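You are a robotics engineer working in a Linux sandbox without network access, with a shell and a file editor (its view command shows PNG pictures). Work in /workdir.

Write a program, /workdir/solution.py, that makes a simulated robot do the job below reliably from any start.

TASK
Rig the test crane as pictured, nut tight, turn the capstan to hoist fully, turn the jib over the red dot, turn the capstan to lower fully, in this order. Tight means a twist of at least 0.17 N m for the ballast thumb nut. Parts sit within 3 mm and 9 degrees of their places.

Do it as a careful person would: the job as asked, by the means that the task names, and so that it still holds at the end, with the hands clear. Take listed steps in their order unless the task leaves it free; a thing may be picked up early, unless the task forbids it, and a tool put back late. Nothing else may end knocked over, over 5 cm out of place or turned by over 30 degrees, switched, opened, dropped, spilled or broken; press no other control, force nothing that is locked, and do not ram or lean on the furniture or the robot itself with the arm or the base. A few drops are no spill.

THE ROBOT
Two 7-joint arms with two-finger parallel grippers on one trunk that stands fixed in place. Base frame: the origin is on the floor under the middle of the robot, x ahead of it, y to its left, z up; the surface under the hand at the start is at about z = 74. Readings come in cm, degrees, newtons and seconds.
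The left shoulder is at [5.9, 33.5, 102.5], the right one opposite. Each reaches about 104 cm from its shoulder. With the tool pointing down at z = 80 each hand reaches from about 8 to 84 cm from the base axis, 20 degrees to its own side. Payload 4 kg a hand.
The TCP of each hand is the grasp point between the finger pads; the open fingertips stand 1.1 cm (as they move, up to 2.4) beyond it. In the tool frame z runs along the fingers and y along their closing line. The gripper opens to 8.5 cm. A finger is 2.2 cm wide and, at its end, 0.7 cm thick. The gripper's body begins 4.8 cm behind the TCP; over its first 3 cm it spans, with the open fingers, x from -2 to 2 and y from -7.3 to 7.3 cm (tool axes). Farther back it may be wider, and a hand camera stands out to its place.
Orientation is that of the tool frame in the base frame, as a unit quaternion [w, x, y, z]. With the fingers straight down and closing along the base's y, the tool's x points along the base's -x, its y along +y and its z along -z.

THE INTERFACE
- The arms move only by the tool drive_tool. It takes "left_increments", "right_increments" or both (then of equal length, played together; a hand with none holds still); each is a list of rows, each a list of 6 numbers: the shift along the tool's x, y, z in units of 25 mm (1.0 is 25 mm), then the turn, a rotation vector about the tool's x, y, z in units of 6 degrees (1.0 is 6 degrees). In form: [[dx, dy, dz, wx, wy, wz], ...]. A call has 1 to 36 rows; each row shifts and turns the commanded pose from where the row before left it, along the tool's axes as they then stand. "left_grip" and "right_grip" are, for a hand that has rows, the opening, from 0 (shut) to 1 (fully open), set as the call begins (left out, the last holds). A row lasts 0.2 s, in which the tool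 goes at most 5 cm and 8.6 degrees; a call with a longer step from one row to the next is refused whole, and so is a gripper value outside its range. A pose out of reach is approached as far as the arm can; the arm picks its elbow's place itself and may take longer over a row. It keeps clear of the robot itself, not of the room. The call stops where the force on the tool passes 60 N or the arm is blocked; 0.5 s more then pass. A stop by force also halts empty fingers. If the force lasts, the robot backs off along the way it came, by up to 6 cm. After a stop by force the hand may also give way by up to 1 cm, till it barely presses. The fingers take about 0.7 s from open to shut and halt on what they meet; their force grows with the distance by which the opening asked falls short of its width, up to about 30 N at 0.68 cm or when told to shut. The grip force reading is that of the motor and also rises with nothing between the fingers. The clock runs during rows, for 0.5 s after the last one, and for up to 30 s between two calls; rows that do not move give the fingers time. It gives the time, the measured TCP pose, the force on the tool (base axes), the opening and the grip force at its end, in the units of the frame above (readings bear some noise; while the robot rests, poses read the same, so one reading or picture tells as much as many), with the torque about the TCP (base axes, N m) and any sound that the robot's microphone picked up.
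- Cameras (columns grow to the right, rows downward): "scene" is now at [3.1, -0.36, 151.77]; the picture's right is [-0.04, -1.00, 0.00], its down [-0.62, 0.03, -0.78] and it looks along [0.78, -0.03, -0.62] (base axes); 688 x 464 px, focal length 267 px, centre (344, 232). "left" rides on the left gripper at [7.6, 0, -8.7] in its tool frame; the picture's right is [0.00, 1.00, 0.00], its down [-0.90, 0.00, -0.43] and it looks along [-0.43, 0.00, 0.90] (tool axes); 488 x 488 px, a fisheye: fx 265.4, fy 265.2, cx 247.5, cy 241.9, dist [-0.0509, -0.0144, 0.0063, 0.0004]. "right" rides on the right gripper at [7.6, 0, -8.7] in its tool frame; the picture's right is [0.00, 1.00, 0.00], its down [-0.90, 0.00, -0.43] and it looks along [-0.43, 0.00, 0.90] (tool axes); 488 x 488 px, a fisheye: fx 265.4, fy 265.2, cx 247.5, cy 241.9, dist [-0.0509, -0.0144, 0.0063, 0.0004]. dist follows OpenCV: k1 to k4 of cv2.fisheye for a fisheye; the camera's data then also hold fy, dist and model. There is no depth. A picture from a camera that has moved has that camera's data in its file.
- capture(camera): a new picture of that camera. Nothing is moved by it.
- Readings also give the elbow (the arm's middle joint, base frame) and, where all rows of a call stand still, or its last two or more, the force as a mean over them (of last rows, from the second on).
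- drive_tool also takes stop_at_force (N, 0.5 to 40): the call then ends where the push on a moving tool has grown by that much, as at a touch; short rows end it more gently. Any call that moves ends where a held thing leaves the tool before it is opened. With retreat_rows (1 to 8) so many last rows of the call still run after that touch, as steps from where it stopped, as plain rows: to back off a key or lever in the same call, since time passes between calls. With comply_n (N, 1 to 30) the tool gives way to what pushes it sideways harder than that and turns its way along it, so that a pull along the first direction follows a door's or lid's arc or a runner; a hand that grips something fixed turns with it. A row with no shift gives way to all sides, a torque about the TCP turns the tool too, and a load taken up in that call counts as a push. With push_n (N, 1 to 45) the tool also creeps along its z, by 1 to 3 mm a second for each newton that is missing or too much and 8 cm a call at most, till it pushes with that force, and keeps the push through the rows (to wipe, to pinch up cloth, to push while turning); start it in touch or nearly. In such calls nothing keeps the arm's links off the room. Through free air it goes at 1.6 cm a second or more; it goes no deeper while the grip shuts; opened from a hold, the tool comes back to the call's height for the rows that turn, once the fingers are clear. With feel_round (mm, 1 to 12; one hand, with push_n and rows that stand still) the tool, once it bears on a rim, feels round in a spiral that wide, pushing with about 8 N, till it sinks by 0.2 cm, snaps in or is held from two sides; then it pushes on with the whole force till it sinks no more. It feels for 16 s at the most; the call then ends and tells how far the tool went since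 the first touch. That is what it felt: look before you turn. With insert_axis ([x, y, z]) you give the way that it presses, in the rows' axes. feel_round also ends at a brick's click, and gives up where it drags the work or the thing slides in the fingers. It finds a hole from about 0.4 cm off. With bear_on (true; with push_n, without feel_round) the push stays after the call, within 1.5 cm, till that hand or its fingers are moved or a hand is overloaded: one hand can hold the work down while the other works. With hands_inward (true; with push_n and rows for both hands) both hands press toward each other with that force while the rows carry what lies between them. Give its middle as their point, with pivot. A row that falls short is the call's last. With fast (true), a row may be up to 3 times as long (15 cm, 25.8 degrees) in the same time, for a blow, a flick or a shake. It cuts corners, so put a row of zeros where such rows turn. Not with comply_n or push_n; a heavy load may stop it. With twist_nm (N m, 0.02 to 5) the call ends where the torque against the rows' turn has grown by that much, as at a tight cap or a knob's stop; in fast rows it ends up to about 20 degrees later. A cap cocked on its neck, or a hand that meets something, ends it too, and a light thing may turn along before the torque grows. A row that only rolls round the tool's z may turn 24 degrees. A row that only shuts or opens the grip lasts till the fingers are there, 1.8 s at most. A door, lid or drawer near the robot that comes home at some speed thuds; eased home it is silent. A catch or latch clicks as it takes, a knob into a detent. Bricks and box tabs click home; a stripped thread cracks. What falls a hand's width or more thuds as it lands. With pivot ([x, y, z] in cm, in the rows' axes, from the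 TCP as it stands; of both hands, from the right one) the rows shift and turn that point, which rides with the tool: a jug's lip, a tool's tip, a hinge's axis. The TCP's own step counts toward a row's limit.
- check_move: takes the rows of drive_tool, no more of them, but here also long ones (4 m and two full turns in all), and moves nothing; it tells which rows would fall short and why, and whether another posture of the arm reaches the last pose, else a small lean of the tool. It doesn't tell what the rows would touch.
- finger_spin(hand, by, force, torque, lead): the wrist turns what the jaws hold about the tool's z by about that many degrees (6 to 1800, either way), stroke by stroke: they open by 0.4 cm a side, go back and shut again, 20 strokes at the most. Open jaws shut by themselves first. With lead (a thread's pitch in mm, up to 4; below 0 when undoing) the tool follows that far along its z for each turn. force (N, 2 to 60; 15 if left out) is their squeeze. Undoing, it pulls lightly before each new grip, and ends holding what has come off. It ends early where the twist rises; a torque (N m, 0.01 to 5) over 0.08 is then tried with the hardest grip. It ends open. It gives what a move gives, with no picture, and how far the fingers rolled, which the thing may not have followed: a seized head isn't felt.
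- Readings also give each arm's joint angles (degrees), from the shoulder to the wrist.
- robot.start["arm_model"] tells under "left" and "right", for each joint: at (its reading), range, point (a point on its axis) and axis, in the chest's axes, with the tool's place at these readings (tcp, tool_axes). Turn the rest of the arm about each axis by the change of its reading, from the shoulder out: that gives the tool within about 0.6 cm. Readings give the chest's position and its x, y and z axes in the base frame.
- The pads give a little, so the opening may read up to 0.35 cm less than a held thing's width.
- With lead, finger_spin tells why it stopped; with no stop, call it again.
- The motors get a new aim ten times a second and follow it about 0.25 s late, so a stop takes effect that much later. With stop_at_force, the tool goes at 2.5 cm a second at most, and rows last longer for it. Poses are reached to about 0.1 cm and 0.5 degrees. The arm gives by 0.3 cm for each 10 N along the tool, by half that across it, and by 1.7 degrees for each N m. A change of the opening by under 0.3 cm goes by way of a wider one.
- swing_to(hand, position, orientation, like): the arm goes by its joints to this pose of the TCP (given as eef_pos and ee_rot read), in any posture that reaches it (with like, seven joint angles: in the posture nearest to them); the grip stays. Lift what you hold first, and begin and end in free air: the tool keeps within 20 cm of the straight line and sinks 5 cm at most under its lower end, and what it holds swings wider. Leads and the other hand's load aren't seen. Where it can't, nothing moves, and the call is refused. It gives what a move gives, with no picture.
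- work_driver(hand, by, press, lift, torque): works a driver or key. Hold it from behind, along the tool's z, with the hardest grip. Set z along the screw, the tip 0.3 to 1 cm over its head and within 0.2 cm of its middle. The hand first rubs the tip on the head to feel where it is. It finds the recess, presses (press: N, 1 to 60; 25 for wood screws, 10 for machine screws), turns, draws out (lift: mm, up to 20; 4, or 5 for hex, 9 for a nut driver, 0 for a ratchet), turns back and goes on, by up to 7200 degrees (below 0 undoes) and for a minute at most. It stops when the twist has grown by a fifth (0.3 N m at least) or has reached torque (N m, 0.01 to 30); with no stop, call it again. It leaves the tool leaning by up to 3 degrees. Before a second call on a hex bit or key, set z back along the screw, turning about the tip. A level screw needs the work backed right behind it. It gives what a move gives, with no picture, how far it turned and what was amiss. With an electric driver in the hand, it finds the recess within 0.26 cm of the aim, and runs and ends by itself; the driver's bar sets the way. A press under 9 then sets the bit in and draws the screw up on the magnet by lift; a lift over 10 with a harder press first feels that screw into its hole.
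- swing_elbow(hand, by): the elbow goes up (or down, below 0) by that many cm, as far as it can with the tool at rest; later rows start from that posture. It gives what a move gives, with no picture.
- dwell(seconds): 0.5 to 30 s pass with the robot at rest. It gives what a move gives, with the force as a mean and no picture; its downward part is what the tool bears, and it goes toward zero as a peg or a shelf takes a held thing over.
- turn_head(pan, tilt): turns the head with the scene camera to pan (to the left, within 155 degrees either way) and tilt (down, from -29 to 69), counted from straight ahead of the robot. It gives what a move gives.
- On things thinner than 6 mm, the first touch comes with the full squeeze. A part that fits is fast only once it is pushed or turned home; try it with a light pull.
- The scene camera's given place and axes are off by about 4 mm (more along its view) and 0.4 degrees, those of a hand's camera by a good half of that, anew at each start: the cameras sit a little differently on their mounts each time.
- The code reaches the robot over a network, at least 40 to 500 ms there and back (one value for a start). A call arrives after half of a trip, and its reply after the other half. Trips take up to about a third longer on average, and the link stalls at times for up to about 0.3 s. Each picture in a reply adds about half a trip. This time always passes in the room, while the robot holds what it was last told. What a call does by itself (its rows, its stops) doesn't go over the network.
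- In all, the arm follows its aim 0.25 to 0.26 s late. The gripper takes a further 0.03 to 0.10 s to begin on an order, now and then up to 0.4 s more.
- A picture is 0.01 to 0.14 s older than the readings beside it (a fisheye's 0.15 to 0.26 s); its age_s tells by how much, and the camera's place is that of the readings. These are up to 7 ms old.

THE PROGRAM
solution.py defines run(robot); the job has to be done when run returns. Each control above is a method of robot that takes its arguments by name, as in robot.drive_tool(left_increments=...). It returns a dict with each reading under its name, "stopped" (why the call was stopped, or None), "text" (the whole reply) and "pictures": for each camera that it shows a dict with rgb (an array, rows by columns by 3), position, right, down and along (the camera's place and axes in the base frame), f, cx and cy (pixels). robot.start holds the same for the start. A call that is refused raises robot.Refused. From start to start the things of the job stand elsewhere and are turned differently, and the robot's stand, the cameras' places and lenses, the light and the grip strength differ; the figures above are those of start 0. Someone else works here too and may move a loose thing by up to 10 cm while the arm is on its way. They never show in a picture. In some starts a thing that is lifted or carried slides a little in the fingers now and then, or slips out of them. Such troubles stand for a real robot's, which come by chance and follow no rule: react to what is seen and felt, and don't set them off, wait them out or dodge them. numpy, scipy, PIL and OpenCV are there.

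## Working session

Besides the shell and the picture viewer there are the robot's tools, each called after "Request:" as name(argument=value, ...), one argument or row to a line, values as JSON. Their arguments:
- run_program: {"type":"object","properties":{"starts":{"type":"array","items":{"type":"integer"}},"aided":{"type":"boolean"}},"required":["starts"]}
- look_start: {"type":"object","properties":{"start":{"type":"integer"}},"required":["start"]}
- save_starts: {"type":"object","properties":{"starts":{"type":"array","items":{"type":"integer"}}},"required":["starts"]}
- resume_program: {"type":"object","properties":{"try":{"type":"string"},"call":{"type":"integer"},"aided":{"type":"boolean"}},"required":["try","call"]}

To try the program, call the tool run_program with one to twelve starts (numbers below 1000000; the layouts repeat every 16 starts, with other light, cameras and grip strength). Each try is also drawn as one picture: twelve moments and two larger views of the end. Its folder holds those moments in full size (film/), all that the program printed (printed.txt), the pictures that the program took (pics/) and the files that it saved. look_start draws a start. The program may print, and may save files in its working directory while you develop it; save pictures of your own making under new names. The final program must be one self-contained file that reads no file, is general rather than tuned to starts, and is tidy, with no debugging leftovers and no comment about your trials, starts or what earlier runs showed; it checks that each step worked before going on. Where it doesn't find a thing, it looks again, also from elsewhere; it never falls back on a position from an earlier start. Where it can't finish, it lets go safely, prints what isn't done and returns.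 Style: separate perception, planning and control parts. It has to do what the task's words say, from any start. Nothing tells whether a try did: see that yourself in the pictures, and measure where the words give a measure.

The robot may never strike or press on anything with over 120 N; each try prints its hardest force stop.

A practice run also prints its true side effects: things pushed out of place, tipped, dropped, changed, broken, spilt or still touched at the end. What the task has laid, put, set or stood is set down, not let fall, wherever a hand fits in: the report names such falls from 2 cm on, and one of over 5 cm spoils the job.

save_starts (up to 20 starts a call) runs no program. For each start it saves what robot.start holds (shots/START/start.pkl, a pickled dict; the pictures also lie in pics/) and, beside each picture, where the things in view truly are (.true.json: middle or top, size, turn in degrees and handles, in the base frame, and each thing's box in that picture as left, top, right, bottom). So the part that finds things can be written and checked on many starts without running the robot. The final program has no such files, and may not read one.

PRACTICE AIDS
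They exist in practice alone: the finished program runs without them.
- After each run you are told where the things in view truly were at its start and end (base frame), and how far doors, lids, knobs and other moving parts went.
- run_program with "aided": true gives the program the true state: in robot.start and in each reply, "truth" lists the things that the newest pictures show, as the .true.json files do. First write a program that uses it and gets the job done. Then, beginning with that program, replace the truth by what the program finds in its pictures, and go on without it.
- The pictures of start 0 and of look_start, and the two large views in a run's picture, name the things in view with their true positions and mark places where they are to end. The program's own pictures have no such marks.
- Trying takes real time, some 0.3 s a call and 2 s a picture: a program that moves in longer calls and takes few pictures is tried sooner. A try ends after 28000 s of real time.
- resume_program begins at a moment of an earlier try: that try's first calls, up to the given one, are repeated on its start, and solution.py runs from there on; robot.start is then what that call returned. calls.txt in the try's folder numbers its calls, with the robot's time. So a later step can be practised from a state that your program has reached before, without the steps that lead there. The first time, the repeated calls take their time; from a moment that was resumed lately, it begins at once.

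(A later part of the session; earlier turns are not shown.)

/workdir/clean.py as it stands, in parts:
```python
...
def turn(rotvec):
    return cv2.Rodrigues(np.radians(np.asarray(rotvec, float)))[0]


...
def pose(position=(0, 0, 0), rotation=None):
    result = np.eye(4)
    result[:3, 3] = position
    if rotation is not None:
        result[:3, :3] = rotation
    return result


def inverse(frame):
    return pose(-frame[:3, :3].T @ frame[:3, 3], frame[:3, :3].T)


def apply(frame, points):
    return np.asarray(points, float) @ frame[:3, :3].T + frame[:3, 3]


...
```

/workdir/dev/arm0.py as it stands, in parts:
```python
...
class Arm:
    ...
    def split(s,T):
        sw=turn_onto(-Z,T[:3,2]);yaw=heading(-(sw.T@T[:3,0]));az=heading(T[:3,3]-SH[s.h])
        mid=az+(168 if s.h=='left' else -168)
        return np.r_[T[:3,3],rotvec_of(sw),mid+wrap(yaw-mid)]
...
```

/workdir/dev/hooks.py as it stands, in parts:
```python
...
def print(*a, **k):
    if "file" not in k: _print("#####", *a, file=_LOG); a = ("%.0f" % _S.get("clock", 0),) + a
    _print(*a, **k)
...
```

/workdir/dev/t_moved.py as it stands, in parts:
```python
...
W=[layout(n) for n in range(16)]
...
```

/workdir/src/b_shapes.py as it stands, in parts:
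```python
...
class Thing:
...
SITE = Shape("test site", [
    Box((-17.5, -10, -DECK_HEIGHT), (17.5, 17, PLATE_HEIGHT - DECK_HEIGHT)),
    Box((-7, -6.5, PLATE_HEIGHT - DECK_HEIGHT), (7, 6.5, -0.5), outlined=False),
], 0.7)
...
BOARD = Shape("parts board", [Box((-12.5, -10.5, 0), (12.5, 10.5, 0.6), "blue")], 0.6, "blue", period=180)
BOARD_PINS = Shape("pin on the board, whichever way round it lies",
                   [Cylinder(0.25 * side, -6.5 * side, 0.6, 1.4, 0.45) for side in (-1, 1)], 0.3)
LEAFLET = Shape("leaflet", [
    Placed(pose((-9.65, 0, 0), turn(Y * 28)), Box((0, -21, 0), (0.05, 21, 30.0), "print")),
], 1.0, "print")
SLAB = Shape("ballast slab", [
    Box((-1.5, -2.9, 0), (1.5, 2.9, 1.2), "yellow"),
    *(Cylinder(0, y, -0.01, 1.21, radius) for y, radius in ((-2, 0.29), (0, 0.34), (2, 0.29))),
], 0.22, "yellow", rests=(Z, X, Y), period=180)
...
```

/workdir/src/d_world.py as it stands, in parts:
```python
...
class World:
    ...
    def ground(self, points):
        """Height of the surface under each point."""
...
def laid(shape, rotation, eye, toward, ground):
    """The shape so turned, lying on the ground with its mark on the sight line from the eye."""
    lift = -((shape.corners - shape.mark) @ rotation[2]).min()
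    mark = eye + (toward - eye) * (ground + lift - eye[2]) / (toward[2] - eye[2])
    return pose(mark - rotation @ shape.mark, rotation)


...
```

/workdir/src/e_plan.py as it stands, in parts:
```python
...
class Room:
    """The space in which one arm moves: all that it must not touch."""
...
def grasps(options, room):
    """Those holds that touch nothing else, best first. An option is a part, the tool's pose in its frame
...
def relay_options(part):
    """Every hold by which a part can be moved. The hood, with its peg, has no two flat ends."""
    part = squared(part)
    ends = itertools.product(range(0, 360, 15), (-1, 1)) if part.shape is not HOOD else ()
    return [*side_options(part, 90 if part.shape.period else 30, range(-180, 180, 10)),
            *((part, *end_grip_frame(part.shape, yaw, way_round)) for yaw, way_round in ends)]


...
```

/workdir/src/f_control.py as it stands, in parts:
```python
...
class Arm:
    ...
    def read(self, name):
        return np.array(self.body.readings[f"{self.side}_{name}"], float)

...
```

```bash
cd /workdir && cat src/e_plan.py
```

```text
# =============================================================================
# Planning: where the hands go, and by which way. A station is a pose of the tool as six numbers: the
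# TCP's place, the tool's lean from plumb (a level rotation vector) and its yaw, which doesn't wrap.
# =============================================================================

DOWNWARD = np.diag([1.0, -1.0, -1.0])
CLEARANCE = 1.5
LOWEST_TRAVEL, HIGHEST_TRAVEL = TABLE + 5, TABLE + 38
MOST_LEAN = 66


@dataclass(frozen=True)
class Grip:
    """The point of a part that goes between the pads, its widths there along x and y, and how far the
    fingertips reach past that point."""
    centre: tuple
    widths: tuple
    depth: float


GRIPS = {
    SLAB: Grip((0, 0, 0.6), (3.0, 5.8), 0.4),
    NUT: Grip((0, 0, 1.02), (2.38, 2.38), 0.57),
    HOOD: Grip((0, 0, 1.22), (5.0, 2.5), 0.52),
    STACK: Grip((0, 0, 1.5), (1.28, 1.28), 0.5),
    CAB: Grip((0.06, 0, 2.0), (3.84, 2.66), 0.5),
    KNOB: Grip((0, 0, 0.9), (2.98, 2.98), 0.6),
}


@dataclass(frozen=True)
class Fitting:
    """A step of the rigging: the part, its home and the tool's yaw in the crane's frame, and how far
    above its home the part meets its peg."""
    shape: Shape
    home: tuple
    yaw: float
    lead_in: float

    @property
    def part(self):
        return Thing(self.shape, pose(self.home))


FITTINGS = (
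    Fitting(SLAB, (STUD[0], 0, 0.0), 90, 4.38),
    Fitting(SLAB, (STUD[0], 0, 1.2), 90, 3.18),
    Fitting(SLAB, (STUD[0], 0, 2.4), 90, 1.98),
    Fitting(NUT, (STUD[0], 0, 3.6), 180, 0.78),
    Fitting(HOOD, (2.0, 3.8, 0), 90, 0.74),
    Fitting(STACK, (3.25, 3.8, 2.45), 90, 0.75),
    Fitting(CAB, (2.7, -3.7, 0), -90, 0.72),
    Fitting(KNOB, (CAPSTAN[0], 0, 3.28), 180, 0.84),
)


def tool_at(station):
    return pose(station[:3], turn([*station[3:5], 0]) @ turn(Z * station[5]) @ DOWNWARD)


def station_of(tool, near):
    """The station of a tool's pose, with its yaw nearest to the one given."""
    lean = swing_onto(-Z, tool[:3, 2])
    return np.r_[tool[:3, 3], lean[:2], near + wrap(heading(turn(-lean) @ tool[:3, 0]) - near)]


def lean_of(station):
    return float(np.hypot(*station[3:5]))


def offset(station, shift=(0, 0, 0), yaw=0.0):
    return station + np.r_[shift, 0, 0, yaw]


def backed(station, distance):
    return offset(station, -distance * tool_at(station)[:3, 2])


def swung(station, axis_point, angle):
    """The station carried round an upright axis."""
    rotation = turn(Z * angle)
    return np.r_[axis_point + rotation @ (station[:3] - axis_point), rotation[:2, :2] @ station[3:5],
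                 station[5] + angle]


def between(start, goal, step, swing):
    """Evenly spaced stations after the start, up to the goal."""
    change = goal - start
    angle = np.hypot(lean_of(change), change[5]) * (1 + max(lean_of(start), lean_of(goal)) / 250)
    count = int(np.ceil(max(np.linalg.norm(change[:3]) / step, angle / swing, 1)))
    return [start + change * (i + 1) / count for i in range(count)]


def grip_frame(shape, yaw, pitch=0):
    """The tool's pose in the frame of a part that it holds, and the width between the pads."""
    grip = GRIPS[shape]
    width = grip.widths[int(abs(wrap(yaw, 180)) < 45)]
    rotation = turn(Z * yaw) @ DOWNWARD @ turn(Y * pitch)
    return pose(grip.centre + (grip.depth - fingertip(width)) * rotation[:, 2], rotation), width


def end_grip_frame(shape, yaw, way_round):
    """The same for a hold from end to end, which only serves to carry a part that lies on its side."""
    width = shape.bounds.high[2] - shape.bounds.low[2]
    rotation = turn(Z * yaw) @ turn(X * 90 * way_round)
    return pose(shape.middle + (GRIPS[shape].depth - fingertip(width)) * rotation[:, 2], rotation), width


def hand(*widths, held=None):
    """What moves with the tool, posed in its frame."""
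    shapes = [*(gripper(round(float(width), 1)) for width in widths), WRIST]
    return [Thing(shape, np.eye(4)) for shape in shapes] + ([held] if held else [])


def wrist_of(tool):
    return tool[:3, 3] - WRIST_BACK * tool[:3, 2]


class Limb:
    """What an arm can reach, judged from its lengths with the elbow up."""

    def __init__(self, shoulder):
        self.shoulder = shoulder

    def forearm(self, tool):
        """The forearm's direction, and the distance from shoulder to wrist."""
        reach = wrist_of(tool) - self.shoulder
        span, along = np.linalg.norm(reach), unit(reach)
        elbow_side = Z + 0.25 * np.sign(self.shoulder[1]) * Y
        cosine = np.clip((span ** 2 + FOREARM ** 2 - UPPER_ARM ** 2) / (2 * span * FOREARM), -1, 1)
        return cosine * along - np.sqrt(1 - cosine ** 2) * unit(elbow_side - along * (along @ elbow_side)), span

    def sweep(self, tool):
        """Points along the forearm, wherever the elbow may have drifted to."""
        wrist, forearm = wrist_of(tool), self.forearm(tool)[0]
        outward = np.sign(self.shoulder[1]) * unit(self.shoulder - wrist)
        fan = np.array([turn(outward * swivel) @ forearm for swivel in range(-50, 71, 15)])
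        return np.concatenate([wrist - along * fan for along in steps(2, FOREARM + 2, 4)])

    def easy_yaw(self, tool):
        """The yaw at which the last joint is in the middle of its range."""
        return heading(turn(swing_onto(tool[:3, 2], -Z)) @ self.forearm(tool)[0])

    def station(self, tool):
        return station_of(tool, self.easy_yaw(tool))

    def strain(self, station):
        """How awkward a station is for the arm; inf if it is out of reach."""
        tool = tool_at(station)
        forearm, span = self.forearm(tool)
        bend, roll = angle_between(forearm, tool[:3, 2]), abs(station[5] - self.easy_yaw(tool))
        if not 27 < span < 71.5 or bend > 112 or roll > 166:
            return np.inf
        return float(ramp(span, 66, 71.5) + ramp(span, 34, 27) + 2 * ramp(bend, 35, 10) + ramp(bend, 100, 112)
                     + ramp(roll, 135, 166))


class Room:
    """The space in which one arm moves: all that it must not touch."""

    def __init__(self, world, limb, other_hand, without=None):
        self.world, self.limb = world, limb
        self.things = [thing for thing in world.fixtures() + world.loose + other_hand if thing is not without]
        cloud = np.concatenate([apply(thing.pose, thing.shape.cloud) for thing in self.things + world.details()])
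        self.cloud = cloud[np.argsort(cloud[:, 2])]
        self.tall = cKDTree(cloud[cloud[:, 2] > TABLE + 12])

    def headroom(self, station, load):
        """How far the lowest point of what moves with the tool is above the surface under it."""
        tool = tool_at(station)
        corners = np.concatenate([apply(tool @ thing.pose, thing.shape.corners) for thing in load])
        return float((corners[:, 2] - self.world.ground(corners)).min())

    def is_free(self, station, load, margin, floor=TABLE):
        tool = tool_at(station)
        if wrist_of(tool)[2] < TABLE + 33 and self.tall.query(self.limb.sweep(tool))[0].min() < FOREARM_RADIUS + margin:
            return False
        for thing in load:
            frame = tool @ thing.pose
            lowest = apply(frame, thing.shape.corners)[:, 2].min()
            local = apply(inverse(frame), self.cloud[np.searchsorted(self.cloud[:, 2], lowest - 1.8 * margin):])
            local = local[thing.shape.bounds.contains(local, margin)]
            if lowest < floor or len(local) and any(part.contains(local, margin).any() for part in thing.shape.solids):
                return False
        return True

    def is_open(self, start, goal, load, margin, floor=TABLE):
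        stations = between(start, goal, max(1.0, margin), 6)
        return all(self.is_free(station, load, margin, floor) for station in [goal, start, *stations[:-1]])

    def route(self, start, goal, load, bare):
        """The lowest way up from the start, across with the load, and down to the goal, where only the
        bare hand has to keep clear; None if there is none."""
        for height in np.arange(min(start[2], goal[2]), HIGHEST_TRAVEL, 1.5):
            across = [offset(end, Z * max(0, height - end[2])) for end in (start, goal)]
            if self.is_open(*across, load, CLEARANCE + self.world.doubt, LOWEST_TRAVEL):
                return [*across, goal] if self.is_open(across[1], goal, bare, 0.1) else None
        return None

    def routes(self, start, goal, load, bare):
        """The straight route, and then some by way of a point that the arm reaches with ease."""
        yield self.route(start, goal, load, bare)
        shoulder = self.limb.shoulder
        for aside, end in itertools.product((0, 25, -25), (start, goal)):
            place = shoulder + 45 * turn(Z * (heading(end[:3] - shoulder) + aside))[:, 0]
            first = self.route(start, np.r_[place[:2], end[2], 0, 0, end[5]], load, [])
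            second = first and self.route(first[1], goal, load, bare)
            yield second and first[:2] + second

    def shows(self, eye, target):
        sight = (target - eye)[None]
        return all(thing.blocks(eye, sight)[0] > 0.88 for thing in self.things)


def viewpoints(room, start, load, target, distance, slant, eyes=(), yaw=None):
    """Stations from which the hand's camera sees a target beside the fingers, best first. They keep away
    from the eyes that have looked already; a yaw, if given, is kept to as far as may be."""
    outward = heading(target - room.limb.shoulder)
    tilt_axis = turn(Z * outward) @ -Y
    found = []
    for lean, roll, side in itertools.product((0, 15, 30, 45, 60), range(-150, 151, 30), (-1, 1)):
        across = np.sin(np.radians(slant))
        sight = np.array([-0.64 * across, 0.77 * side * across, np.cos(np.radians(slant))])
        station = np.r_[0, 0, 0, lean * tilt_axis[:2], outward + roll]
        rotation = tool_at(station)[:3, :3]
        eye = target - distance * rotation @ sight
        station[:3] = eye - rotation @ NOMINAL_MOUNT[:3, 3]
        if all(np.linalg.norm(eye - old) > 0.5 * distance for old in eyes):
            effort = np.linalg.norm(station[:3] - start[:3]) / 50 + abs(station[5] - start[5]) / 150
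            cost = (room.limb.strain(station) + lean / 30 + 2 * ramp(angle_between(eye - target, Z), slant, 0)
                    + (effort if yaw is None else abs(station[5] - yaw) / 20))
            found.append((cost, station, eye))
    for cost, station, eye in sorted(found, key=lambda entry: entry[0]):
        if (np.isfinite(cost) and room.shows(eye, target)
                and room.is_free(station, load, CLEARANCE + room.world.doubt, LOWEST_TRAVEL)):
            yield station


@dataclass
class Grasp:
    """A hold on a lying part: the station, the part in the tool's frame, its width between the pads and
    the opening with which the fingers come down."""
    station: np.ndarray
    held: Thing
    width: float
    opening: float
    cost: float


def squared(part):
    """The same part; if it is round, with its x level."""
    if part.shape.period or not 3 < part.tilt < 177:
        return part
    axis = part.pose[:3, 2]
    level = unit(np.cross(Z, axis))
    return Thing(part.shape, pose(part.pose[:3, 3], np.array([level, np.cross(axis, level), axis]).T))


def grasps(options, room):
    """Those holds that touch nothing else, best first. An option is a part, the tool's pose in its frame
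    and the width between the pads."""
    found = []
    for part, frame, width in options:
        tool = part.pose @ frame
        if angle_between(tool[:3, 2], -Z) > MOST_LEAN or abs(tool[2, 1]) > 0.45:
            continue
        station = room.limb.station(tool)
        cost = room.limb.strain(station) + (lean_of(station) / 45) ** 2 + 2 * abs(frame[2, 1])
        overlap = -GRIPS[part.shape].depth * tool[2, 2] + PAD_HALF_WIDTH * abs(tool[2, 0])
        for spare, tightness in ((2.2, 0), (1.4, 0.4), (0.8, 1.2)) if np.isfinite(cost) else ():
            opening = min(FULL_OPENING, width + spare)
            lift = max(0, 0.15 - room.headroom(station, hand(opening, width)))
            lifted = offset(station, Z * lift)
            if (lift < overlap and room.is_free(lifted, hand(width), 0.1)
                    and room.is_open(backed(lifted, 4), lifted, hand(opening), 0.1)):
                held = Thing(part.shape, inverse(tool_at(lifted)) @ part.pose)
                found.append(Grasp(lifted, held, width, opening, cost + tightness + 2 * lift))
                break
    return sorted(found, key=lambda grasp: grasp.cost)


def fitting_options(part, fitting):
    """The holds from which an upright part can be fitted: one for each way round in which it is the same."""
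    plumb = part.moved(np.r_[0, 0, 0, swing_onto(part.pose[:3, 2], Z)])
    return [(Thing(part.shape, plumb.pose @ pose(rotation=turn(Z * yaw))), *grip_frame(part.shape, fitting.yaw))
            for yaw in range(0, 360, part.shape.period or 30)]


def side_options(part, spacing, pitches):
    """Holds across a part, with yaws that far apart and with these pitches."""
    return [(part, *grip_frame(part.shape, yaw, pitch)) for yaw in range(0, 360, spacing) for pitch in pitches]


def relay_options(part):
    """Every hold by which a part can be moved. The hood, with its peg, has no two flat ends."""
    part = squared(part)
    ends = itertools.product(range(0, 360, 15), (-1, 1)) if part.shape is not HOOD else ()
    return [*side_options(part, 90 if part.shape.period else 30, range(-180, 180, 10)),
            *((part, *end_grip_frame(part.shape, yaw, way_round)) for yaw, way_round in ends)]


def next_strain(part, fitting, limb):
    """How awkward it is for an arm to take a part for its fitting or, if it lies, to stand it up."""
    if 45 < part.tilt < 135:
        options = side_options(squared(part), 90, (-45, 45))
    elif part.shape.period:
        options = fitting_options(part, fitting)
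    else:
        return 0.0
    tools = [twin.pose @ frame for twin, frame, _ in options]
    return min([5] + [limb.strain(limb.station(tool)) for tool in tools if tool[2, 2] < -0.5])


def stages(world, moved=None):
    """Free spots of the bare table in front of the site, which both hands reach. Those by the part that is
    to be moved come last."""
    spots = [apply(world.site.pose, (u, SITE.bounds.low[1] - gap, -DECK_HEIGHT))
             for gap, u in ((9, -12), (9, -3), (9, -21), (15, -8), (15, -17), (9, 6))]
    spots = [spot for spot in spots if (world.ground(spot + grid(5, 2.5)) == TABLE).all()
             and all(level_distance(spot, part.middle) > 8 for part in world.loose if part is not moved)]
    return sorted(spots, key=lambda spot: bool(moved) and level_distance(spot, moved.middle) < 8)


def placings(held, width, room, spots, upright, ease):
    """Ways to set a held part down on one of the spots, upright or else on its side; best first. Each is
    its cost, the station and the part as it will lie. ease rates the part so placed for the next hold."""
    limb, (_, closing, fingers) = room.limb, held.pose[:3, :3]
    if upright:
        ups = [Z, -Z] if held.shape is SLAB else [Z]
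    else:
        side = unit(np.cross(Z, closing)) if abs(closing[2]) < 0.7 else fingers
        ups = [sign * (np.eye(3)[np.abs(side).argmax()] if held.shape.period else side) for sign in (-1, 1)]
    found = []
    for up in (up for up in ups if angle_between(held.pose[:3, :3] @ up, -Z) <= MOST_LEAN):
        for (rank, spot), yaw in itertools.product(enumerate(spots[:3]), range(0, 360, 30)):
            part = Thing(held.shape, laid(held.shape, turn(Z * yaw) @ turn(swing_onto(up, Z)), spot + Z, spot, TABLE))
            station = limb.station(part.pose @ inverse(held.pose))
            cost = limb.strain(station) + (lean_of(station) / 45) ** 2 + 0.2 * rank
            if np.isfinite(cost):
                roll = abs(station[5] - limb.easy_yaw(tool_at(station)))
                found.append((cost + roll / 300 + ease(part), station, part))
    for cost, station, part in sorted(found, key=lambda entry: entry[0]):
        drop = max(0, 0.05 - room.headroom(station, hand(width)))
        if np.isfinite(cost) and drop < 0.45 and room.is_free(offset(station, Z), hand(width + 1.5), 0.5):
            yield cost + 3 * drop, offset(station, Z * drop), part


def ways_to_let_go(held, width, room, start):
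    """Stations at which to set a held part down: upright, else on its side, else just as it is held."""
    spots = stages(room.world)
    for upright in (True, False):
        options = placings(held, width, room, spots, upright, lambda _: 0)
        yield from (station for _, station, _ in itertools.islice(options, 8))
    for station in (np.r_[spot[:2], start[2:]] for spot in spots):
        yield offset(station, -Z * room.headroom(station, hand(width, held=held)))


def relays(part, room, spots, ease):
    """Pairs of a hold and a placing that bring a part to a spot, best first: upright if that can be done
    in one go, else on its side."""
    holds = grasps(relay_options(part), room)
    for upright in (True, False):
        found = []
        for grasp in holds:
            placing = next(placings(grasp.held, grasp.width, room, spots, upright, ease), None)
            if placing:
                found.append((grasp.cost + placing[0], grasp, placing[1]))
            if len(found) == 12:
                break
        yield from (entry[1:] for entry in sorted(found, key=lambda entry: entry[0]))


def by_plumb(start, goal):
    """For two stations that lean, one over the goal at which the tool is plumb. On a way through it the
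    wrist unbends just as it has bent, and isn't turned inside out."""
    if min(lean_of(start), lean_of(goal)) < 15:
        return []
    return [np.r_[goal[:2], TABLE + 11, 0, 0, (start[5] + goal[5]) / 2]]


def hops():
    """Small level shifts, nearest first, with which a part feels for its peg."""
    return np.concatenate([radius * ring(count) for radius, count in ((0, 1), (0.1, 6), (0.2, 12))])


def search_cells(world):
    """Middles of the squares into which the table round the site and the board is cut for a search."""
    board = apply(inverse(world.site.pose), world.board.middle)
    return [apply(world.site.pose, (u, v, 1 - DECK_HEIGHT))
            for u in np.arange(11, board[0] - 28, -14) for v in np.arange(-22, 21, 14)]
```

```bash
cd /workdir && cat src/d_world.py
```

```text
# =============================================================================
# Perception: what stands where on the table.
# =============================================================================


class World:
    """The things found so far. The fitted parts are posed in the crane's frame, the loose ones in the
    base frame. doubt is how far the fixtures may be off."""

    def __init__(self, crane, dot, board, leaflet):
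        self.crane, self.dot, self.board, self.leaflet = crane, dot, board, leaflet
        self.site = Thing(SITE, crane.pose)
        self.fitted, self.loose, self.doubt = [], [], 1.5

    def move_crane(self, frame):
        """The jib turns by itself, but the site shifts with it."""
        shift = frame[:3, 3] - self.crane.pose[:3, 3]
        self.site, self.dot = (Thing(thing.shape, shifted(thing.pose, shift)) for thing in (self.site, self.dot))
        self.crane = Thing(self.crane.shape, frame)

    def add_fitted(self, part):
        self.fitted.append(part)
        solids = [*self.crane.shape.solids, *(Placed(part.pose, solid) for solid in part.shape.solids)]
        self.crane = Thing(Shape(CRANE.name, solids, CRANE.spacing, *CRANE.cues), self.crane.pose)

    def on_crane(self, thing):
        return Thing(thing.shape, self.crane.pose @ thing.pose)

    def fixtures(self):
        return [thing for thing in (self.crane, self.site, self.board, self.leaflet) if thing]

    def details(self):
        return [Thing(ROPE, self.crane.pose), Thing(BOARD_PINS, self.board.pose)]

    def clutter(self, colour=""):
        """What could be taken for a part of that colour; not the plain surfaces that one may lie on."""
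        known = [Thing(CRANE if colour == "green" else WORKS, self.crane.pose), Thing(TRACKS, self.site.pose),
                 Thing(DOT_SURROUND, self.dot.pose), self.leaflet, *self.details(), *map(self.on_crane, self.fitted)]
        return [thing for thing in known if thing]

    def ground(self, points):
        """Height of the surface under each point."""
        points = np.atleast_2d(points)
        heights = np.full(len(points), TABLE)
        for thing in (self.board, self.site, self.crane):
            slab = thing.shape.solids[0]
            local = apply(inverse(thing.pose), points)
            over = ((local[:, :2] > slab.low[:2]) & (local[:, :2] < slab.high[:2])).all(1)
            if thing is self.crane:
                over &= local[:, 2] > -1
            heights[over] = thing.pose[2, 3] + slab.high[2]
        return heights

    def ground_seen(self, eye, spot):
        """Height of the surface on which a small thing lies that shows toward the spot."""
        line = eye + np.outer((TABLE + 1 + np.arange(8, -0.1, -0.2) - eye[2]) / (spot[2] - eye[2]), spot - eye)
        heights = self.ground(line)
        return heights[np.argmax(line[:, 2] <= heights + 1.1)]

    def has_room_for(self, part):
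        """Whether the part's middle is outside all that stands there already."""
        return not any(solid.contains(apply(inverse(thing.pose), part.middle))
                       for thing in self.fixtures() for solid in thing.shape.solids)

    def lies_level(self, part):
        """Whether the part's foot is on one surface, not across an edge."""
        corners = part.corners
        foot = corners[corners[:, 2] < corners[:, 2].min() + 0.3]
        return np.ptp(self.ground(np.r_[foot, [part.middle]])) < 0.1


def laid(shape, rotation, eye, toward, ground):
    """The shape so turned, lying on the ground with its mark on the sight line from the eye."""
    lift = -((shape.corners - shape.mark) @ rotation[2]).min()
    mark = eye + (toward - eye) * (ground + lift - eye[2]) / (toward[2] - eye[2])
    return pose(mark - rotation @ shape.mark, rotation)


def resting_turns(shape, spacing=15):
    for up in shape.rests:
        if abs(up[2]) > 0.999:
            period = shape.period
        else:
            period = 180 if shape is SLAB else 360
        yield [turn(Z * yaw) @ turn(swing_onto(up, Z)) for yaw in range(0, max(period, 1), spacing)]


def guesses(shapes, view, spot, ground, others, eye):
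    """Resting poses of the shapes near a spot that fit the view, best first."""
    found = []
    for shape in shapes:
        for turns in resting_turns(shape):
            poses = [laid(shape, rotation, eye, spot, ground) for rotation in turns]
            poses, scores = slide(shape, poses, view, others, shape.play)
            peaks = (scores >= np.roll(scores, 1)) & (scores >= np.roll(scores, -1))
            found += [(Thing(shape, poses[i]), scores[i]) for i in np.flatnonzero(peaks)]
    return [thing for thing, _ in sorted(found, key=lambda pair: -pair[1])]


def refind(thing, views, others, span, swing):
    """A level thing, looked for within a span of its pose and within a swing of its heading."""
    turned = [thing.moved(np.r_[0, 0, 0, 0, 0, yaw]).pose for yaw in np.arange(-swing, swing + 0.1, 2.0)]
    poses, scores = slide(thing.shape, turned, views[0], others, span)
    best, = adjust([Thing(thing.shape, poses[scores.argmax()])], [slack(1, 0.01, 0.01, 3)], views, others, (5, 3, 2))
    return judge(best, views, others)


def find_fixture(shape, view, height, others, centre=(65, 0), span=55):
    """A level thing whose origin is at that height, within a span of the centre; None if it doesn't show."""
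    matches = []
    coloured = shape.patches[shape.colours == shape.cues[0], 0].mean(0)
    for spot, area in blobs(view, shape.cues[0], centre, span, height + coloured[2], others)[:3]:
        if area > 2 * shape.radius:
            for guess in guesses([shape], view, spot, height + shape.bounds.low[2], others, spot + 100 * Z)[:2]:
                matches.append(refind(guess, [view], others, 3, 8))
    matches = [match for match in matches if match.rim > 0.3]
    return max(matches, key=lambda match: match.score).thing if matches else None


def find_world(view):
    """The fixtures in a picture of the whole table; None unless it shows those that the job needs."""
    crane = find_fixture(CRANE, view, TABLE + DECK_HEIGHT, [])
    if not crane:
        return None
    dot = find_fixture(DOT, view, TABLE + PLATE_HEIGHT, [crane], crane.pose[:3, 3], JIB_REACH + 2)
    board = find_fixture(BOARD, view, TABLE, [crane])
    if not dot or not board:
        return None
    return World(crane, dot, board, find_fixture(LEAFLET, view, TABLE, [crane, board, Thing(SITE, crane.pose)]))


def fit_part(guess, views, world, others):
    """The guess made exact. It is kept level unless it lies across an edge or clearly leans."""
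    ground = world.ground(guess.middle)[0]
    guess = Thing(guess.shape, shifted(guess.pose, Z * (ground - guess.corners[:, 2].min())))
    level, = adjust([guess], [slack(0.6, 0.1, 0.3, 10)], views, others, (5, 3, 2))
    free, = adjust([level], [slack(0.6, 0.5, 12, 10)], views, others, (4, 4, 3, 2))
    level, free = judge(level, views, others), judge(free, views, others)
    margin = 0.1 if world.lies_level(level.thing) else 0.0
    return free if free.score > level.score + margin * abs(level.score) else level


def fit_propped(match, views, world, others):
    """A match for a part that is propped up on something, if that fits clearly better than the one given."""
    ground, fits = world.ground(match.thing.middle)[0], []
    for axis in ring(6):
        start = match.thing.moved(np.r_[0, 0, 0, 25 * axis])
        start = Thing(start.shape, shifted(start.pose, Z * (ground - start.corners[:, 2].min())))
        fit, = adjust([start], [slack(0.6, 0.5, 12, 10)], views, others, (6, 4, 4, 3, 2))
        fits.append(judge(fit, views, others))
    best = max(fits, key=lambda fit: fit.score)
    return best if best.score > match.score + 0.15 * abs(match.score) + 1 else match


def merit(match):
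    """A match's score; where the pictures leave a doubt, a part is taken to stand the right way up."""
    return match.score + 0.05 * abs(match.score) * (match.thing.tilt < 30)


def is_convincing(match, world):
    return (match.shown > 0.6 and min(match.colour, match.rim) > 0.4 and min(match.colour, 0.8) + match.rim > 1.2
            and world.has_room_for(match.thing))


def recognise(shapes, views, spot, world, others, earlier=()):
    """The part that best explains what the first view shows toward a spot; earlier ones are tried too."""
    ground = world.ground_seen(views[0].eye, spot)
    tried = [*guesses(shapes, views[0], spot, ground, others, views[0].eye)[:6], *earlier]
    return max((fit_part(guess, views, world, others) for guess in tried), key=merit)


# The colours that give parts away: the parts that have them, and the patch's least and greatest area.
GIVEAWAYS = {"yellow": ((SLAB, NUT), 0.8, 70), "green": ((HOOD, CAB), 1.5, 70), "red": ((KNOB,), 2, 25),
             "roof": ((CAB,), 5, 18)}


def lookalikes(shape):
    return next((shapes for shapes, _, _ in GIVEAWAYS.values() if shape in shapes), (shape,))


def scan_colours(view, centre, span, world, wanted):
    """Coloured parts not yet known, within a span of the centre, of the wanted kinds or like them."""
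    found = []
    for colour, (shapes, least, most) in GIVEAWAYS.items():
        tried = []
        while set(shapes) & set(wanted) and len(tried) < 8:
            known = world.loose + found
            patches = blobs(view, colour, centre, span, TABLE + 1.5, world.clutter(colour) + known)
            spots = [spot for spot, area in patches
                     if least < area < most and all(level_distance(spot, old) > 1 for old in tried)]
            if not spots:
                break
            tried.append(spots[0])
            match = recognise(shapes, [view], spots[0], world, world.fixtures() + known)
            is_new = all(level_distance(match.thing.middle, part.middle) > 1.5 for part in known)
            if is_new and is_convincing(match, world):
                found.append(match.thing)
    return found


def find_stack(views, centre, span, world):
    """The exhaust stack within a span of the centre, or None. It mirrors what is round it, so only its dark
    tip gives it away; the tip's height tells whether it stands."""
    first, others, matches = views[0], world.fixtures() + world.loose, []
    tips = specks(views, centre, span, world.clutter() + world.loose)
    standing = [(tip, height) for tip in tips for height in tip[2] - world.ground(tip) if 2.3 < height < 4.4]
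    lying = [(tip, height) for tip in tips for height in tip[2] - np.unique(world.ground(tip + 2.2 * ring(8)))
             if 0.2 < height < 1.5]
    for tip, height in standing[:3] + lying[:3]:
        witnesses = sorted((view for view in views if is_witness(view, tip, first) and view.sees(tip[None], others)[0]),
                           key=lambda view: np.linalg.norm(view.eye - tip))
        tried = [guess for guess in guesses([STACK], first, tip, tip[2] - height, others, first.eye)
                 if (guess.tilt < 45) == (height > 2)]
        matches += [fit_part(guess, [first, *witnesses[:2]], world, others) for guess in tried[:3]]
    matches = [match for match in matches if match.score > 1.5 and match.colour > 0.6 and match.shown > 0.6
               and match.rim > (0.3 if match.thing.tilt < 45 else 0.45)]
    return max(matches, key=merit).thing if matches else None


def examine(part, views, world):
    """What close views show where a part was seen, exactly; None if they show no part there."""
    if part.shape is STACK:
        return find_stack(views, part.mark, 4, world)
    match = recognise(lookalikes(part.shape), views, part.middle, world, world.fixtures() + world.loose, [part])
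    if match.rim < 0.7:
        match = fit_propped(match, views, world, world.fixtures() + world.loose)
    return match.thing if is_convincing(match, world) else None


def fit_held(held, view, others):
    """A part as it really sits in the fingers, which leave it free to slide and tip only along their pads.
    One view hardly tells a shift to the side from sinking: a small one is taken as the first, a large one
    as the second."""
    tool = view.carrier

    def fit(start, sideways, sinking, tipping):
        spread = np.array([sideways, 0.03, sinking, 0.3, tipping, 0.3])
        thing, = adjust([Thing(held.shape, tool @ start)], [spread], [view], others, (6, 4, 3, 2), axes=tool[:3, :3])
        return replace(judge(thing, [view], others), thing=Thing(held.shape, inverse(tool) @ thing.pose))

    match, sunk = fit(held.pose, 0.2, 0.1, 0.3), fit(shifted(held.pose, 0.4 * Z), 0.03, 0.3, 0.3)
    if sunk.thing.middle[2] > held.middle[2] + 0.27 and sunk.score > match.score - 0.05 * abs(match.score):
        match = sunk
    tipped = fit(match.thing.pose, 0.1, 0.1, 4.0)
    return tipped if tipped.score > match.score + 0.1 * abs(match.score) + 0.3 else match


def fit_on_peg(part, lead_in, views, world):
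    """The best match for a part at its home on the crane, or up to its lead-in above that."""
    others = world.fixtures()
    home = world.on_crane(part)
    fits = [adjust([home.moved(np.r_[0, 0, gap, 0, 0, 0])], [slack(0.1, 0.2, 1.5, 2)], views, others, (4, 3, 2))[0]
            for gap in np.arange(0, lead_in + 0.2, 0.4)]
    return max((judge(fit, views, others) for fit in fits), key=lambda match: match.score)


def gap_over_home(part, lead_in, views, world):
    """How far above its home a part sits on its peg; None if it isn't there. A slab has to show very
    clearly, as the one under it looks much the same."""
    match = fit_on_peg(part, lead_in, views, world)
    error = match.thing.middle - world.on_crane(part).middle
    shows = match.colour > 0.45 and match.rim > 0.35 and (part.shape is not SLAB or match.colour + match.rim > 1.45)
    return max(0.0, error[2]) if shows and np.hypot(*error[:2]) < 0.4 and error[2] > -0.35 else None


def hook_height(views, world):
    """How high over the deck the hook block hangs; None if it doesn't show."""
    hook = Thing(HOOK, world.crane.pose @ pose((JIB_REACH, 0, 0)))
    others = [Thing(TRACKS, world.site.pose), world.crane]
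    offsets = np.concatenate([grid(0.3, 0.1) + Z * height for height in np.arange(-2.6, 6.7, 0.1)])
    best = None
    for height in np.arange(-2, 6.1, 2.0):
        near = offsets[np.abs(offsets[:, 2] - height) <= 1] - Z * height
        there = shifted(hook.pose, Z * height)
        scores = sum(rate(HOOK, there[None], view, others, near)[0][0] for view in views)
        match = judge(Thing(HOOK, shifted(there, near[scores.argmax()])), views, others)
        best = match if best is None or match.score > best.score else best
    return best.thing.pose[2, 3] - world.crane.pose[2, 3] if best.colour > 0.5 else None
```

```bash
cd /workdir && export OMP_NUM_THREADS=1 OPENBLAS_NUM_THREADS=1 && cat > dev/tmp.py <<'E'
from lib import *
import sys
sys.argv=['x','1','0']
exec(open('dev/t_moved.py').read().split('t0=time.time()')[0].split('from lib import *')[1])
print(BOARD.bounds.low,BOARD.bounds.high,BOARD_PINS.bounds.low,BOARD_PINS.bounds.high, SITE.bounds.low,SITE.bounds.high, LEAFLET.bounds.low,LEAFLET.bounds.high)
for n,p,yaw in ((2,(78.5,33.6),179),(9,(83,21.6),-5),(7,(88.8,28.9),96)):
    w,P=W[n]; p=np.array([*p,74.6]); g=w.ground(p)[0]
    part=Thing(SLAB,laid(SLAB,turn(Z*yaw),p+Z*10,p,g))
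    print(n,'board',w.board.pose[:3,3],'part in board',np.round(apply(inverse(w.board.pose),part.corners).min(0),1),np.round(apply(inverse(w.board.pose),part.corners).max(0),1))
    w.loose=[part]
    for l in limbs:
        room=Room(w,l,[],part)
        print(len(grasps(relay_options(part),room)))
E
python3 dev/tmp.py; grep -n "BOARD\b.*=\|BOARD_PINS.*=" -A4 src/b_shapes.py | head -30
```

```text
[-12.5 -10.5   0. ] [12.5 10.5  0.6] [-0.7  -6.95  0.6 ] [0.7  6.95 1.4 ] [-17.5  -10.    -6.68] [17.5 17.  -0.5] [ -9.65       -21.          -0.02347358] [ 4.47829426 21.         26.48842779]
2 board [66.  19.5 74. ] part in board [10.9 11.2  0. ] [14.1 17.   1.2]
0
0
9 board [61.  14.5 74. ] part in board [20.3  4.1  0. ] [23.7 10.1  1.2]
0
0
7 board [66.  19.5 74. ] part in board [19.8  7.6  0. ] [25.8 11.2  1.2]
0
0
288:BOARD = Shape("parts board", [Box((-12.5, -10.5, 0), (12.5, 10.5, 0.6), "blue")], 0.6, "blue", period=180)
289:BOARD_PINS = Shape("pin on the board, whichever way round it lies",
290-                   [Cylinder(0.25 * side, -6.5 * side, 0.6, 1.4, 0.45) for side in (-1, 1)], 0.3)
291-LEAFLET = Shape("leaflet", [
292-    Placed(pose((-9.65, 0, 0), turn(Y * 28)), Box((0, -21, 0), (0.05, 21, 30.0), "print")),
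293-], 1.0, "print")
```

```bash
cd /workdir && cat dev/lib.py && cat dev/lg.sh && cat dev/hooks.py | head -80 && cat dev/statehook.py
```

```text
import sys,time,glob,json,pickle
sys.path.insert(0,'/workdir/dev')
for _f in sorted(glob.glob('/workdir/src/[a-g]_*.py')): exec(compile(open(_f).read(),_f,'exec'))
import geo
def cam_frame(c): return pose(c['position'],geo.axes(c).T)
def mkview(d,mount=None):
    if d.get('model')!='fisheye': return View(d,cam_frame(d),Mount(np.eye(4)))
    return View(d,cam_frame(d)@inverse(NOMINAL_MOUNT),mount or Mount(NOMINAL_MOUNT),d.get('width',8.5))
def T_(t): return t['things'] if isinstance(t,dict) else t
NAMES={SLAB:'ballast slab',NUT:'ballast thumb nut',HOOD:'engine hood',STACK:'exhaust stack',CAB:'crane cab',KNOB:'capstan knob'}
def draw(view,things,crop=None,N=488,others=()):
    im=(view.image*255).astype(np.uint8);k=1;c=np.zeros(2)
    if crop is not None:
        uv=view.project(crop.corners);c=(uv.min(0)+uv.max(0))/2;h=(uv.max(0)-uv.min(0)).max()/2*1.2+8;k=N/2/h
        A=np.array([[k,0,N/2-k*c[0]],[0,k,N/2-k*c[1]]]);im=cv2.warpAffine(im,A,(N,N),flags=cv2.INTER_CUBIC);c=A[:,2]
    im=np.ascontiguousarray(im)
    for t in things:
        p=view.outline(t.shape,t.pose[None],[o for o in others if o is not t])[1]
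        for a in view.project(p): cv2.circle(im,tuple(int(x) for x in np.round((a*k+c)*8)),5 if crop is None else 8,(255,0,255),-1,cv2.LINE_AA,3)
    return im
BYNAME={s.name:s for s in NAMES}
def loadall(p):
    out=[]
    with open(p,'rb') as f:
        while True:
            try: out.append(pickle.load(f))
            except EOFError: return out
class Run:
    def __init__(s,name):
        s.name=name; d='/workdir/runs/'+name; s.pics={}; n=0
        for c,a,r in loadall(d+'/replies.pkl')[1:]:
            if c=='capture' and not isinstance(r,str):
                n+=1; s.pics[n]=(r['pictures'][a['camera']],T_(r.get('truth') or []))
        s.states={x['pic']:x for x in loadall(d+'/states.pkl')}
        s.final={x['side']:x['mount'] for x in s.states.values()}
    def view(s,n):
        x=s.states[n]; return View(s.pics[n][0],x['carrier'],Mount(s.final[x['side']]),x['width'])
    def world(s,n):
        x=s.states[n]; w=World(Thing(CRANE,x['crane']),Thing(DOT,x['dot']),Thing(BOARD,x['board']),Thing(LEAFLET,x['leaflet']) if x['leaflet'] is not None else None)
        w.site=Thing(SITE,x['site']); w.doubt=0
        for f in FITTINGS[:x['fitted']]: w.add_fitted(f.part)
        w.loose=[Thing(BYNAME[a],b) for a,b in x['loose']]; return w
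    def truth(s,n,name=None): return [t for t in s.pics[n][1] if name in (None,t['name'])]
    def held(s,n): a,b=s.states[n]['held']; return Thing(BYNAME[a],b)
def crop(view,p,half,N=240):
    uv=view.project(np.array(p,float)); h=half*view.focal[0]/np.linalg.norm(view.eye-p); k=N/2/h
    A=np.array([[k,0,N/2-k*uv[0]],[0,k,N/2-k*uv[1]]]); return cv2.warpAffine((view.image*255).astype(np.uint8),A,(N,N),flags=cv2.INTER_CUBIC)
import re
from PIL import Image
class OldRun:
    def __init__(s,name,piv):
        s.d='/workdir/runs/'+name; s.states={}; w={}; s.piv=piv; s.mounts={}
        s.files=sorted((f for f in glob.glob(s.d+'/pics/*.png') if '/000_' not in f),key=lambda f:int(f.split('/')[-1].split('_')[0]))
        for l in open(s.d+'/log.txt'):
            m=re.search(r'drive_tool (\w) .* w([0-9.]+) j',l)
            if m: w[m[1]]=float(m[2])
            m=re.search(r'cpu=\S+ (\S+) capture (\w)  PIC (\d+)',l)
            if m: s.states[int(m[3])]=dict(where=m[1],width=w.get(m[2]),side=m[2])
    def view(s,n):
        f=s.files[n-1]; d=json.load(open(f[:-4]+'.json')); d['rgb']=np.array(Image.open(f).convert('RGB')); d['width']=s.states[n]['width']
        return mkview(d,s.mounts.get(s.states[n]['side']))
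    def calibrate(s):
        import os
        f='/tmp/cal_%s.pkl'%s.d.split('/')[-1]; w=s.world()
        if os.path.exists(f):
            a,b,c,d,e=pickle.load(open(f,'rb')); s.mounts={'r':Mount(a),'l':Mount(b)}; w.crane=Thing(CRANE,c); w.site=Thing(SITE,c); w.board=Thing(BOARD,d); w.dot=Thing(DOT,e); return w
        s.mounts={'r':Mount(NOMINAL_MOUNT),'l':Mount(NOMINAL_MOUNT)}
        R=[s.view(n) for n,x in s.states.items() if 'calib' in x['where'] and x['side']=='r'][-8:]
        L=[s.view(n) for n,x in s.states.items() if 'calib' in x['where'] and x['side']=='l'][:4]
        crane,=adjust([w.crane],[slack(0.6,0.01,0.03,1)],R,[],(8,6,4,3,2,2),s.mounts['r'])
        w.crane,w.site=crane,Thing(SITE,crane.pose); w.dot=refind(w.dot,R,[crane],2,0).thing
        w.board,_=adjust([w.board,crane],[slack(0.6,0.01,0.03,1),slack(0.03,0.01,0.03,0.1)],L,[],(8,6,4,3,2,2),s.mounts['l'])
        pickle.dump((s.mounts['r'].frame,s.mounts['l'].frame,crane.pose,w.board.pose,w.dot.pose),open(f,'wb')); return w
    def world(s,n=0):
        c=pose((*s.piv,80.68),turn(Z*-90)); w=World(Thing(CRANE,c),Thing(DOT,c@pose((-7.4,12.85,-5.38))),Thing(BOARD,pose((s.piv[0]+3.5,s.piv[1]+32,74))),Thing(LEAFLET,pose((s.piv[0]+31,s.piv[1]+16,74)))); w.doubt=0; return w
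#!/bin/sh
grep -v "check_move.*every row" runs/$1/log.txt | sed 's/|\?\(left\|right\) joints allow[^|]*//; s/ j\[[^]]*\]//; s/cpu=[0-9.]* //; s/drive_tool //; s/increm=/n/; s/, /,/g'


# ---- development hooks ----
import pickle, time, traceback, sys
_LOG = open("log.txt", "w", buffering=1)
_REP = open("replies.pkl", "wb")
_S = {"n": 0, "truth": [], "pic": 0, "cpu": time.process_time(), "bench": None}
_NAMES = {"ballast slab": "ballast slab", "thumb nut": "ballast thumb nut", "engine hood": "engine hood",
          "exhaust stack": "exhaust stack", "cab": "crane cab", "capstan knob": "capstan knob", "crane": "jib",
          "parts board": "crane parts board"}
def _log(*a): print(*a, file=_LOG)
def _r(v, n=2): return np.round(np.asarray(v, float), n).tolist()
_print = print
def print(*a, **k):
    if "file" not in k: _print("#####", *a, file=_LOG); a = ("%.0f" % _S.get("clock", 0),) + a
    _print(*a, **k)
def _stack():
    names = []; f = sys._getframe(2)
    while f:
        n = f.f_code.co_name
        if n not in ("call", "_call", "<lambda>", "persist", "job", "run", "_run", "inner", "<module>", "drive", "<genexpr>", "_persist") and f.f_globals is globals(): names.append(n)
        f = f.f_back
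    return ">".join(names[::-1][-4:])
_old_call = Body.call
def _call(self, control, **arguments):
    cpu = time.process_time() - _S["cpu"]
    try:
        reply = _old_call(self, control, **arguments)
    except Setback as e:
        pickle.dump((control, arguments, str(e)), _REP); _log("REFUSED", control, e); raise
    _S["n"] += 1
    if type(self.robot).__name__ not in ("R", "Mock"): pickle.dump((control, arguments, dict(reply)), _REP); _REP.flush()
    if reply.get("truth"):
        t = reply["truth"]; _S["truth"] = t["things"] if isinstance(t, dict) else t
    _S["clock"] = self.readings["clock"]
    side = arguments.get("hand") or arguments.get("camera") or ("left" if "left_increments" in arguments else "right")
    extra = [l for l in reply["text"].split("\n") if l and not l.startswith(("left_", "right_", "chest", "head pan", "clock", "truth"))]
    extra = "|".join(extra).replace("the force on the tool changed by as much as was asked; the commanded pose now lies on the row's line, as far along as the tool got", "TOUCH")
    short = {k: (len(v) if "increments" in k else _r(v)) for k, v in arguments.items() if k not in ("hand", "camera", "like", "orientation")}
    line = "%d t=%.1f cpu=%.1f %s %s %s %s" % (_S["n"], _S["clock"], cpu, _stack(), control, side[0], " ".join("%s=%s" % (k.replace(side + "_", "")[:6], v) for k, v in short.items()))
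    b = _S["bench"]
    if b and side in ("left", "right") and control not in ("check_move", "capture"):
        arm = getattr(b, side)
        line += " -> %s F%s M%s w%.2f j%s" % (_r(arm.station), _r(arm.read("contact_force"), 1), _r(arm.read("wrist_torque")), arm.width, [int(j) for j in arm.read("joint angles")])
    if control == "capture": _S["pic"] += 1; extra = "PIC %d" % _S["pic"]
    _log(line, extra[:400])
    _S["cpu"] = time.process_time()
    return reply
Body.call = _call
def _thing(t):
    if t is None: return "None"
    s = "%s %s yaw %.1f tilt %.1f" % (t.shape.name, _r(t.pose[:3, 3] if t.shape.name == "crane" else t.middle), heading(t.pose[:3, 0]), t.tilt)
    c = [u for u in _S["truth"] if u["name"] == _NAMES.get(t.shape.name)]
    if c:
        key = "pivot" if t.shape.name == "crane" else "centre"; mine = t.pose[:3, 3] if key == "pivot" else t.middle
        u = min(c, key=lambda u: np.linalg.norm(mine - u[key]))
        s += " ERR %s tyaw %s ttilt %s" % (_r(mine - u[key]), u.get("yaw", u.get("now")), u.get("tilt"))
    return s
def _show(r, name, a):
    if isinstance(r, Match):
        t = Thing(r.thing.shape, a[1].carrier @ r.thing.pose) if name == "fit_held" else r.thing
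        return "%s score %.1f col %.2f rim %.2f shown %.2f" % (_thing(t), r.score, r.colour, r.rim, r.shown) + (" HELD d%s" % _r(difference(r.thing.pose, a[0].pose)) if name == "fit_held" else "")
    if isinstance(r, Thing): return _thing(r)
    if isinstance(r, list): return " ; ".join(_show(x, name, a) for x in r)
    return str(r)
def _wrap(name, owner=None):
    old = getattr(owner, name) if owner else globals()[name]
    def inner(*a, **k):
        r = old(*a, **k)
        if name != "judge" or sys._getframe(1).f_code.co_name in ("pick", "calibrate"): _log("   *", name, _show(r, name, a))
        return r
    setattr(owner, name, inner) if owner else globals().__setitem__(name, inner)
for _n in ("recognise", "fit_held", "refind", "fit_on_peg", "hook_height", "scan_colours", "find_stack", "judge"): _wrap(_n)
for _n in ("lower", "engage", "gap_on_peg"): _wrap(_n, Fitter)
_old_init = Bench.__init__
def _init(self, robot): _old_init(self, robot); _S["bench"] = self
Bench.__init__ = _init
_old_run = run
def run(robot):
    if type(robot).__name__ not in ("R", "Mock"): pickle.dump(dict(robot.start), _REP)
_ST = open("states.pkl", "wb")
_old_look = Arm.look
def _look(self):
    v = _old_look(self); w = _S["bench"].world
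    P = lambda t: t and (t.shape.name, t.pose)
    pickle.dump(dict(pic=_S["pic"], side=self.side, carrier=v.carrier, mount=self.mount.frame, width=self.width, where=_stack(), held=P(self.held),
        crane=w.crane.pose, site=w.site.pose, dot=w.dot.pose, board=w.board.pose, leaflet=w.leaflet and w.leaflet.pose, fitted=len(w.fitted), loose=[P(t) for t in w.loose]), _ST); _ST.flush()
    return v
Arm.look = _look
```

```bash
cd /workdir && export OMP_NUM_THREADS=1 OPENBLAS_NUM_THREADS=1 && (for n in 0 5 11; do timeout 300 python3 dev/mock.py $n 2>&1 | tail -4; done > /tmp/m1.txt &) ; for n in 7 8 13; do timeout 300 python3 dev/mock.py $n 2>&1 | tail -4; done; sleep 10; cat /tmp/m1.txt
```

```text
673 Now lowering.
739 The crane is rigged and tested.
742 calls 685 pics 125 cpu 54
over 0
597 Now lowering.
663 The crane is rigged and tested.
666 calls 636 pics 119 cpu 54
over 0
580 Now lowering.
647 The crane is rigged and tested.
649 calls 617 pics 121 cpu 36
over 0
574 Now lowering.
640 The crane is rigged and tested.
642 calls 616 pics 115 cpu 44
over 0
547 Now lowering.
609 The crane is rigged and tested.
611 calls 606 pics 116 cpu 41
over 32
524 Now lowering.
584 The crane is rigged and tested.
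586 calls 559 pics 110 cpu 32
over 0
```

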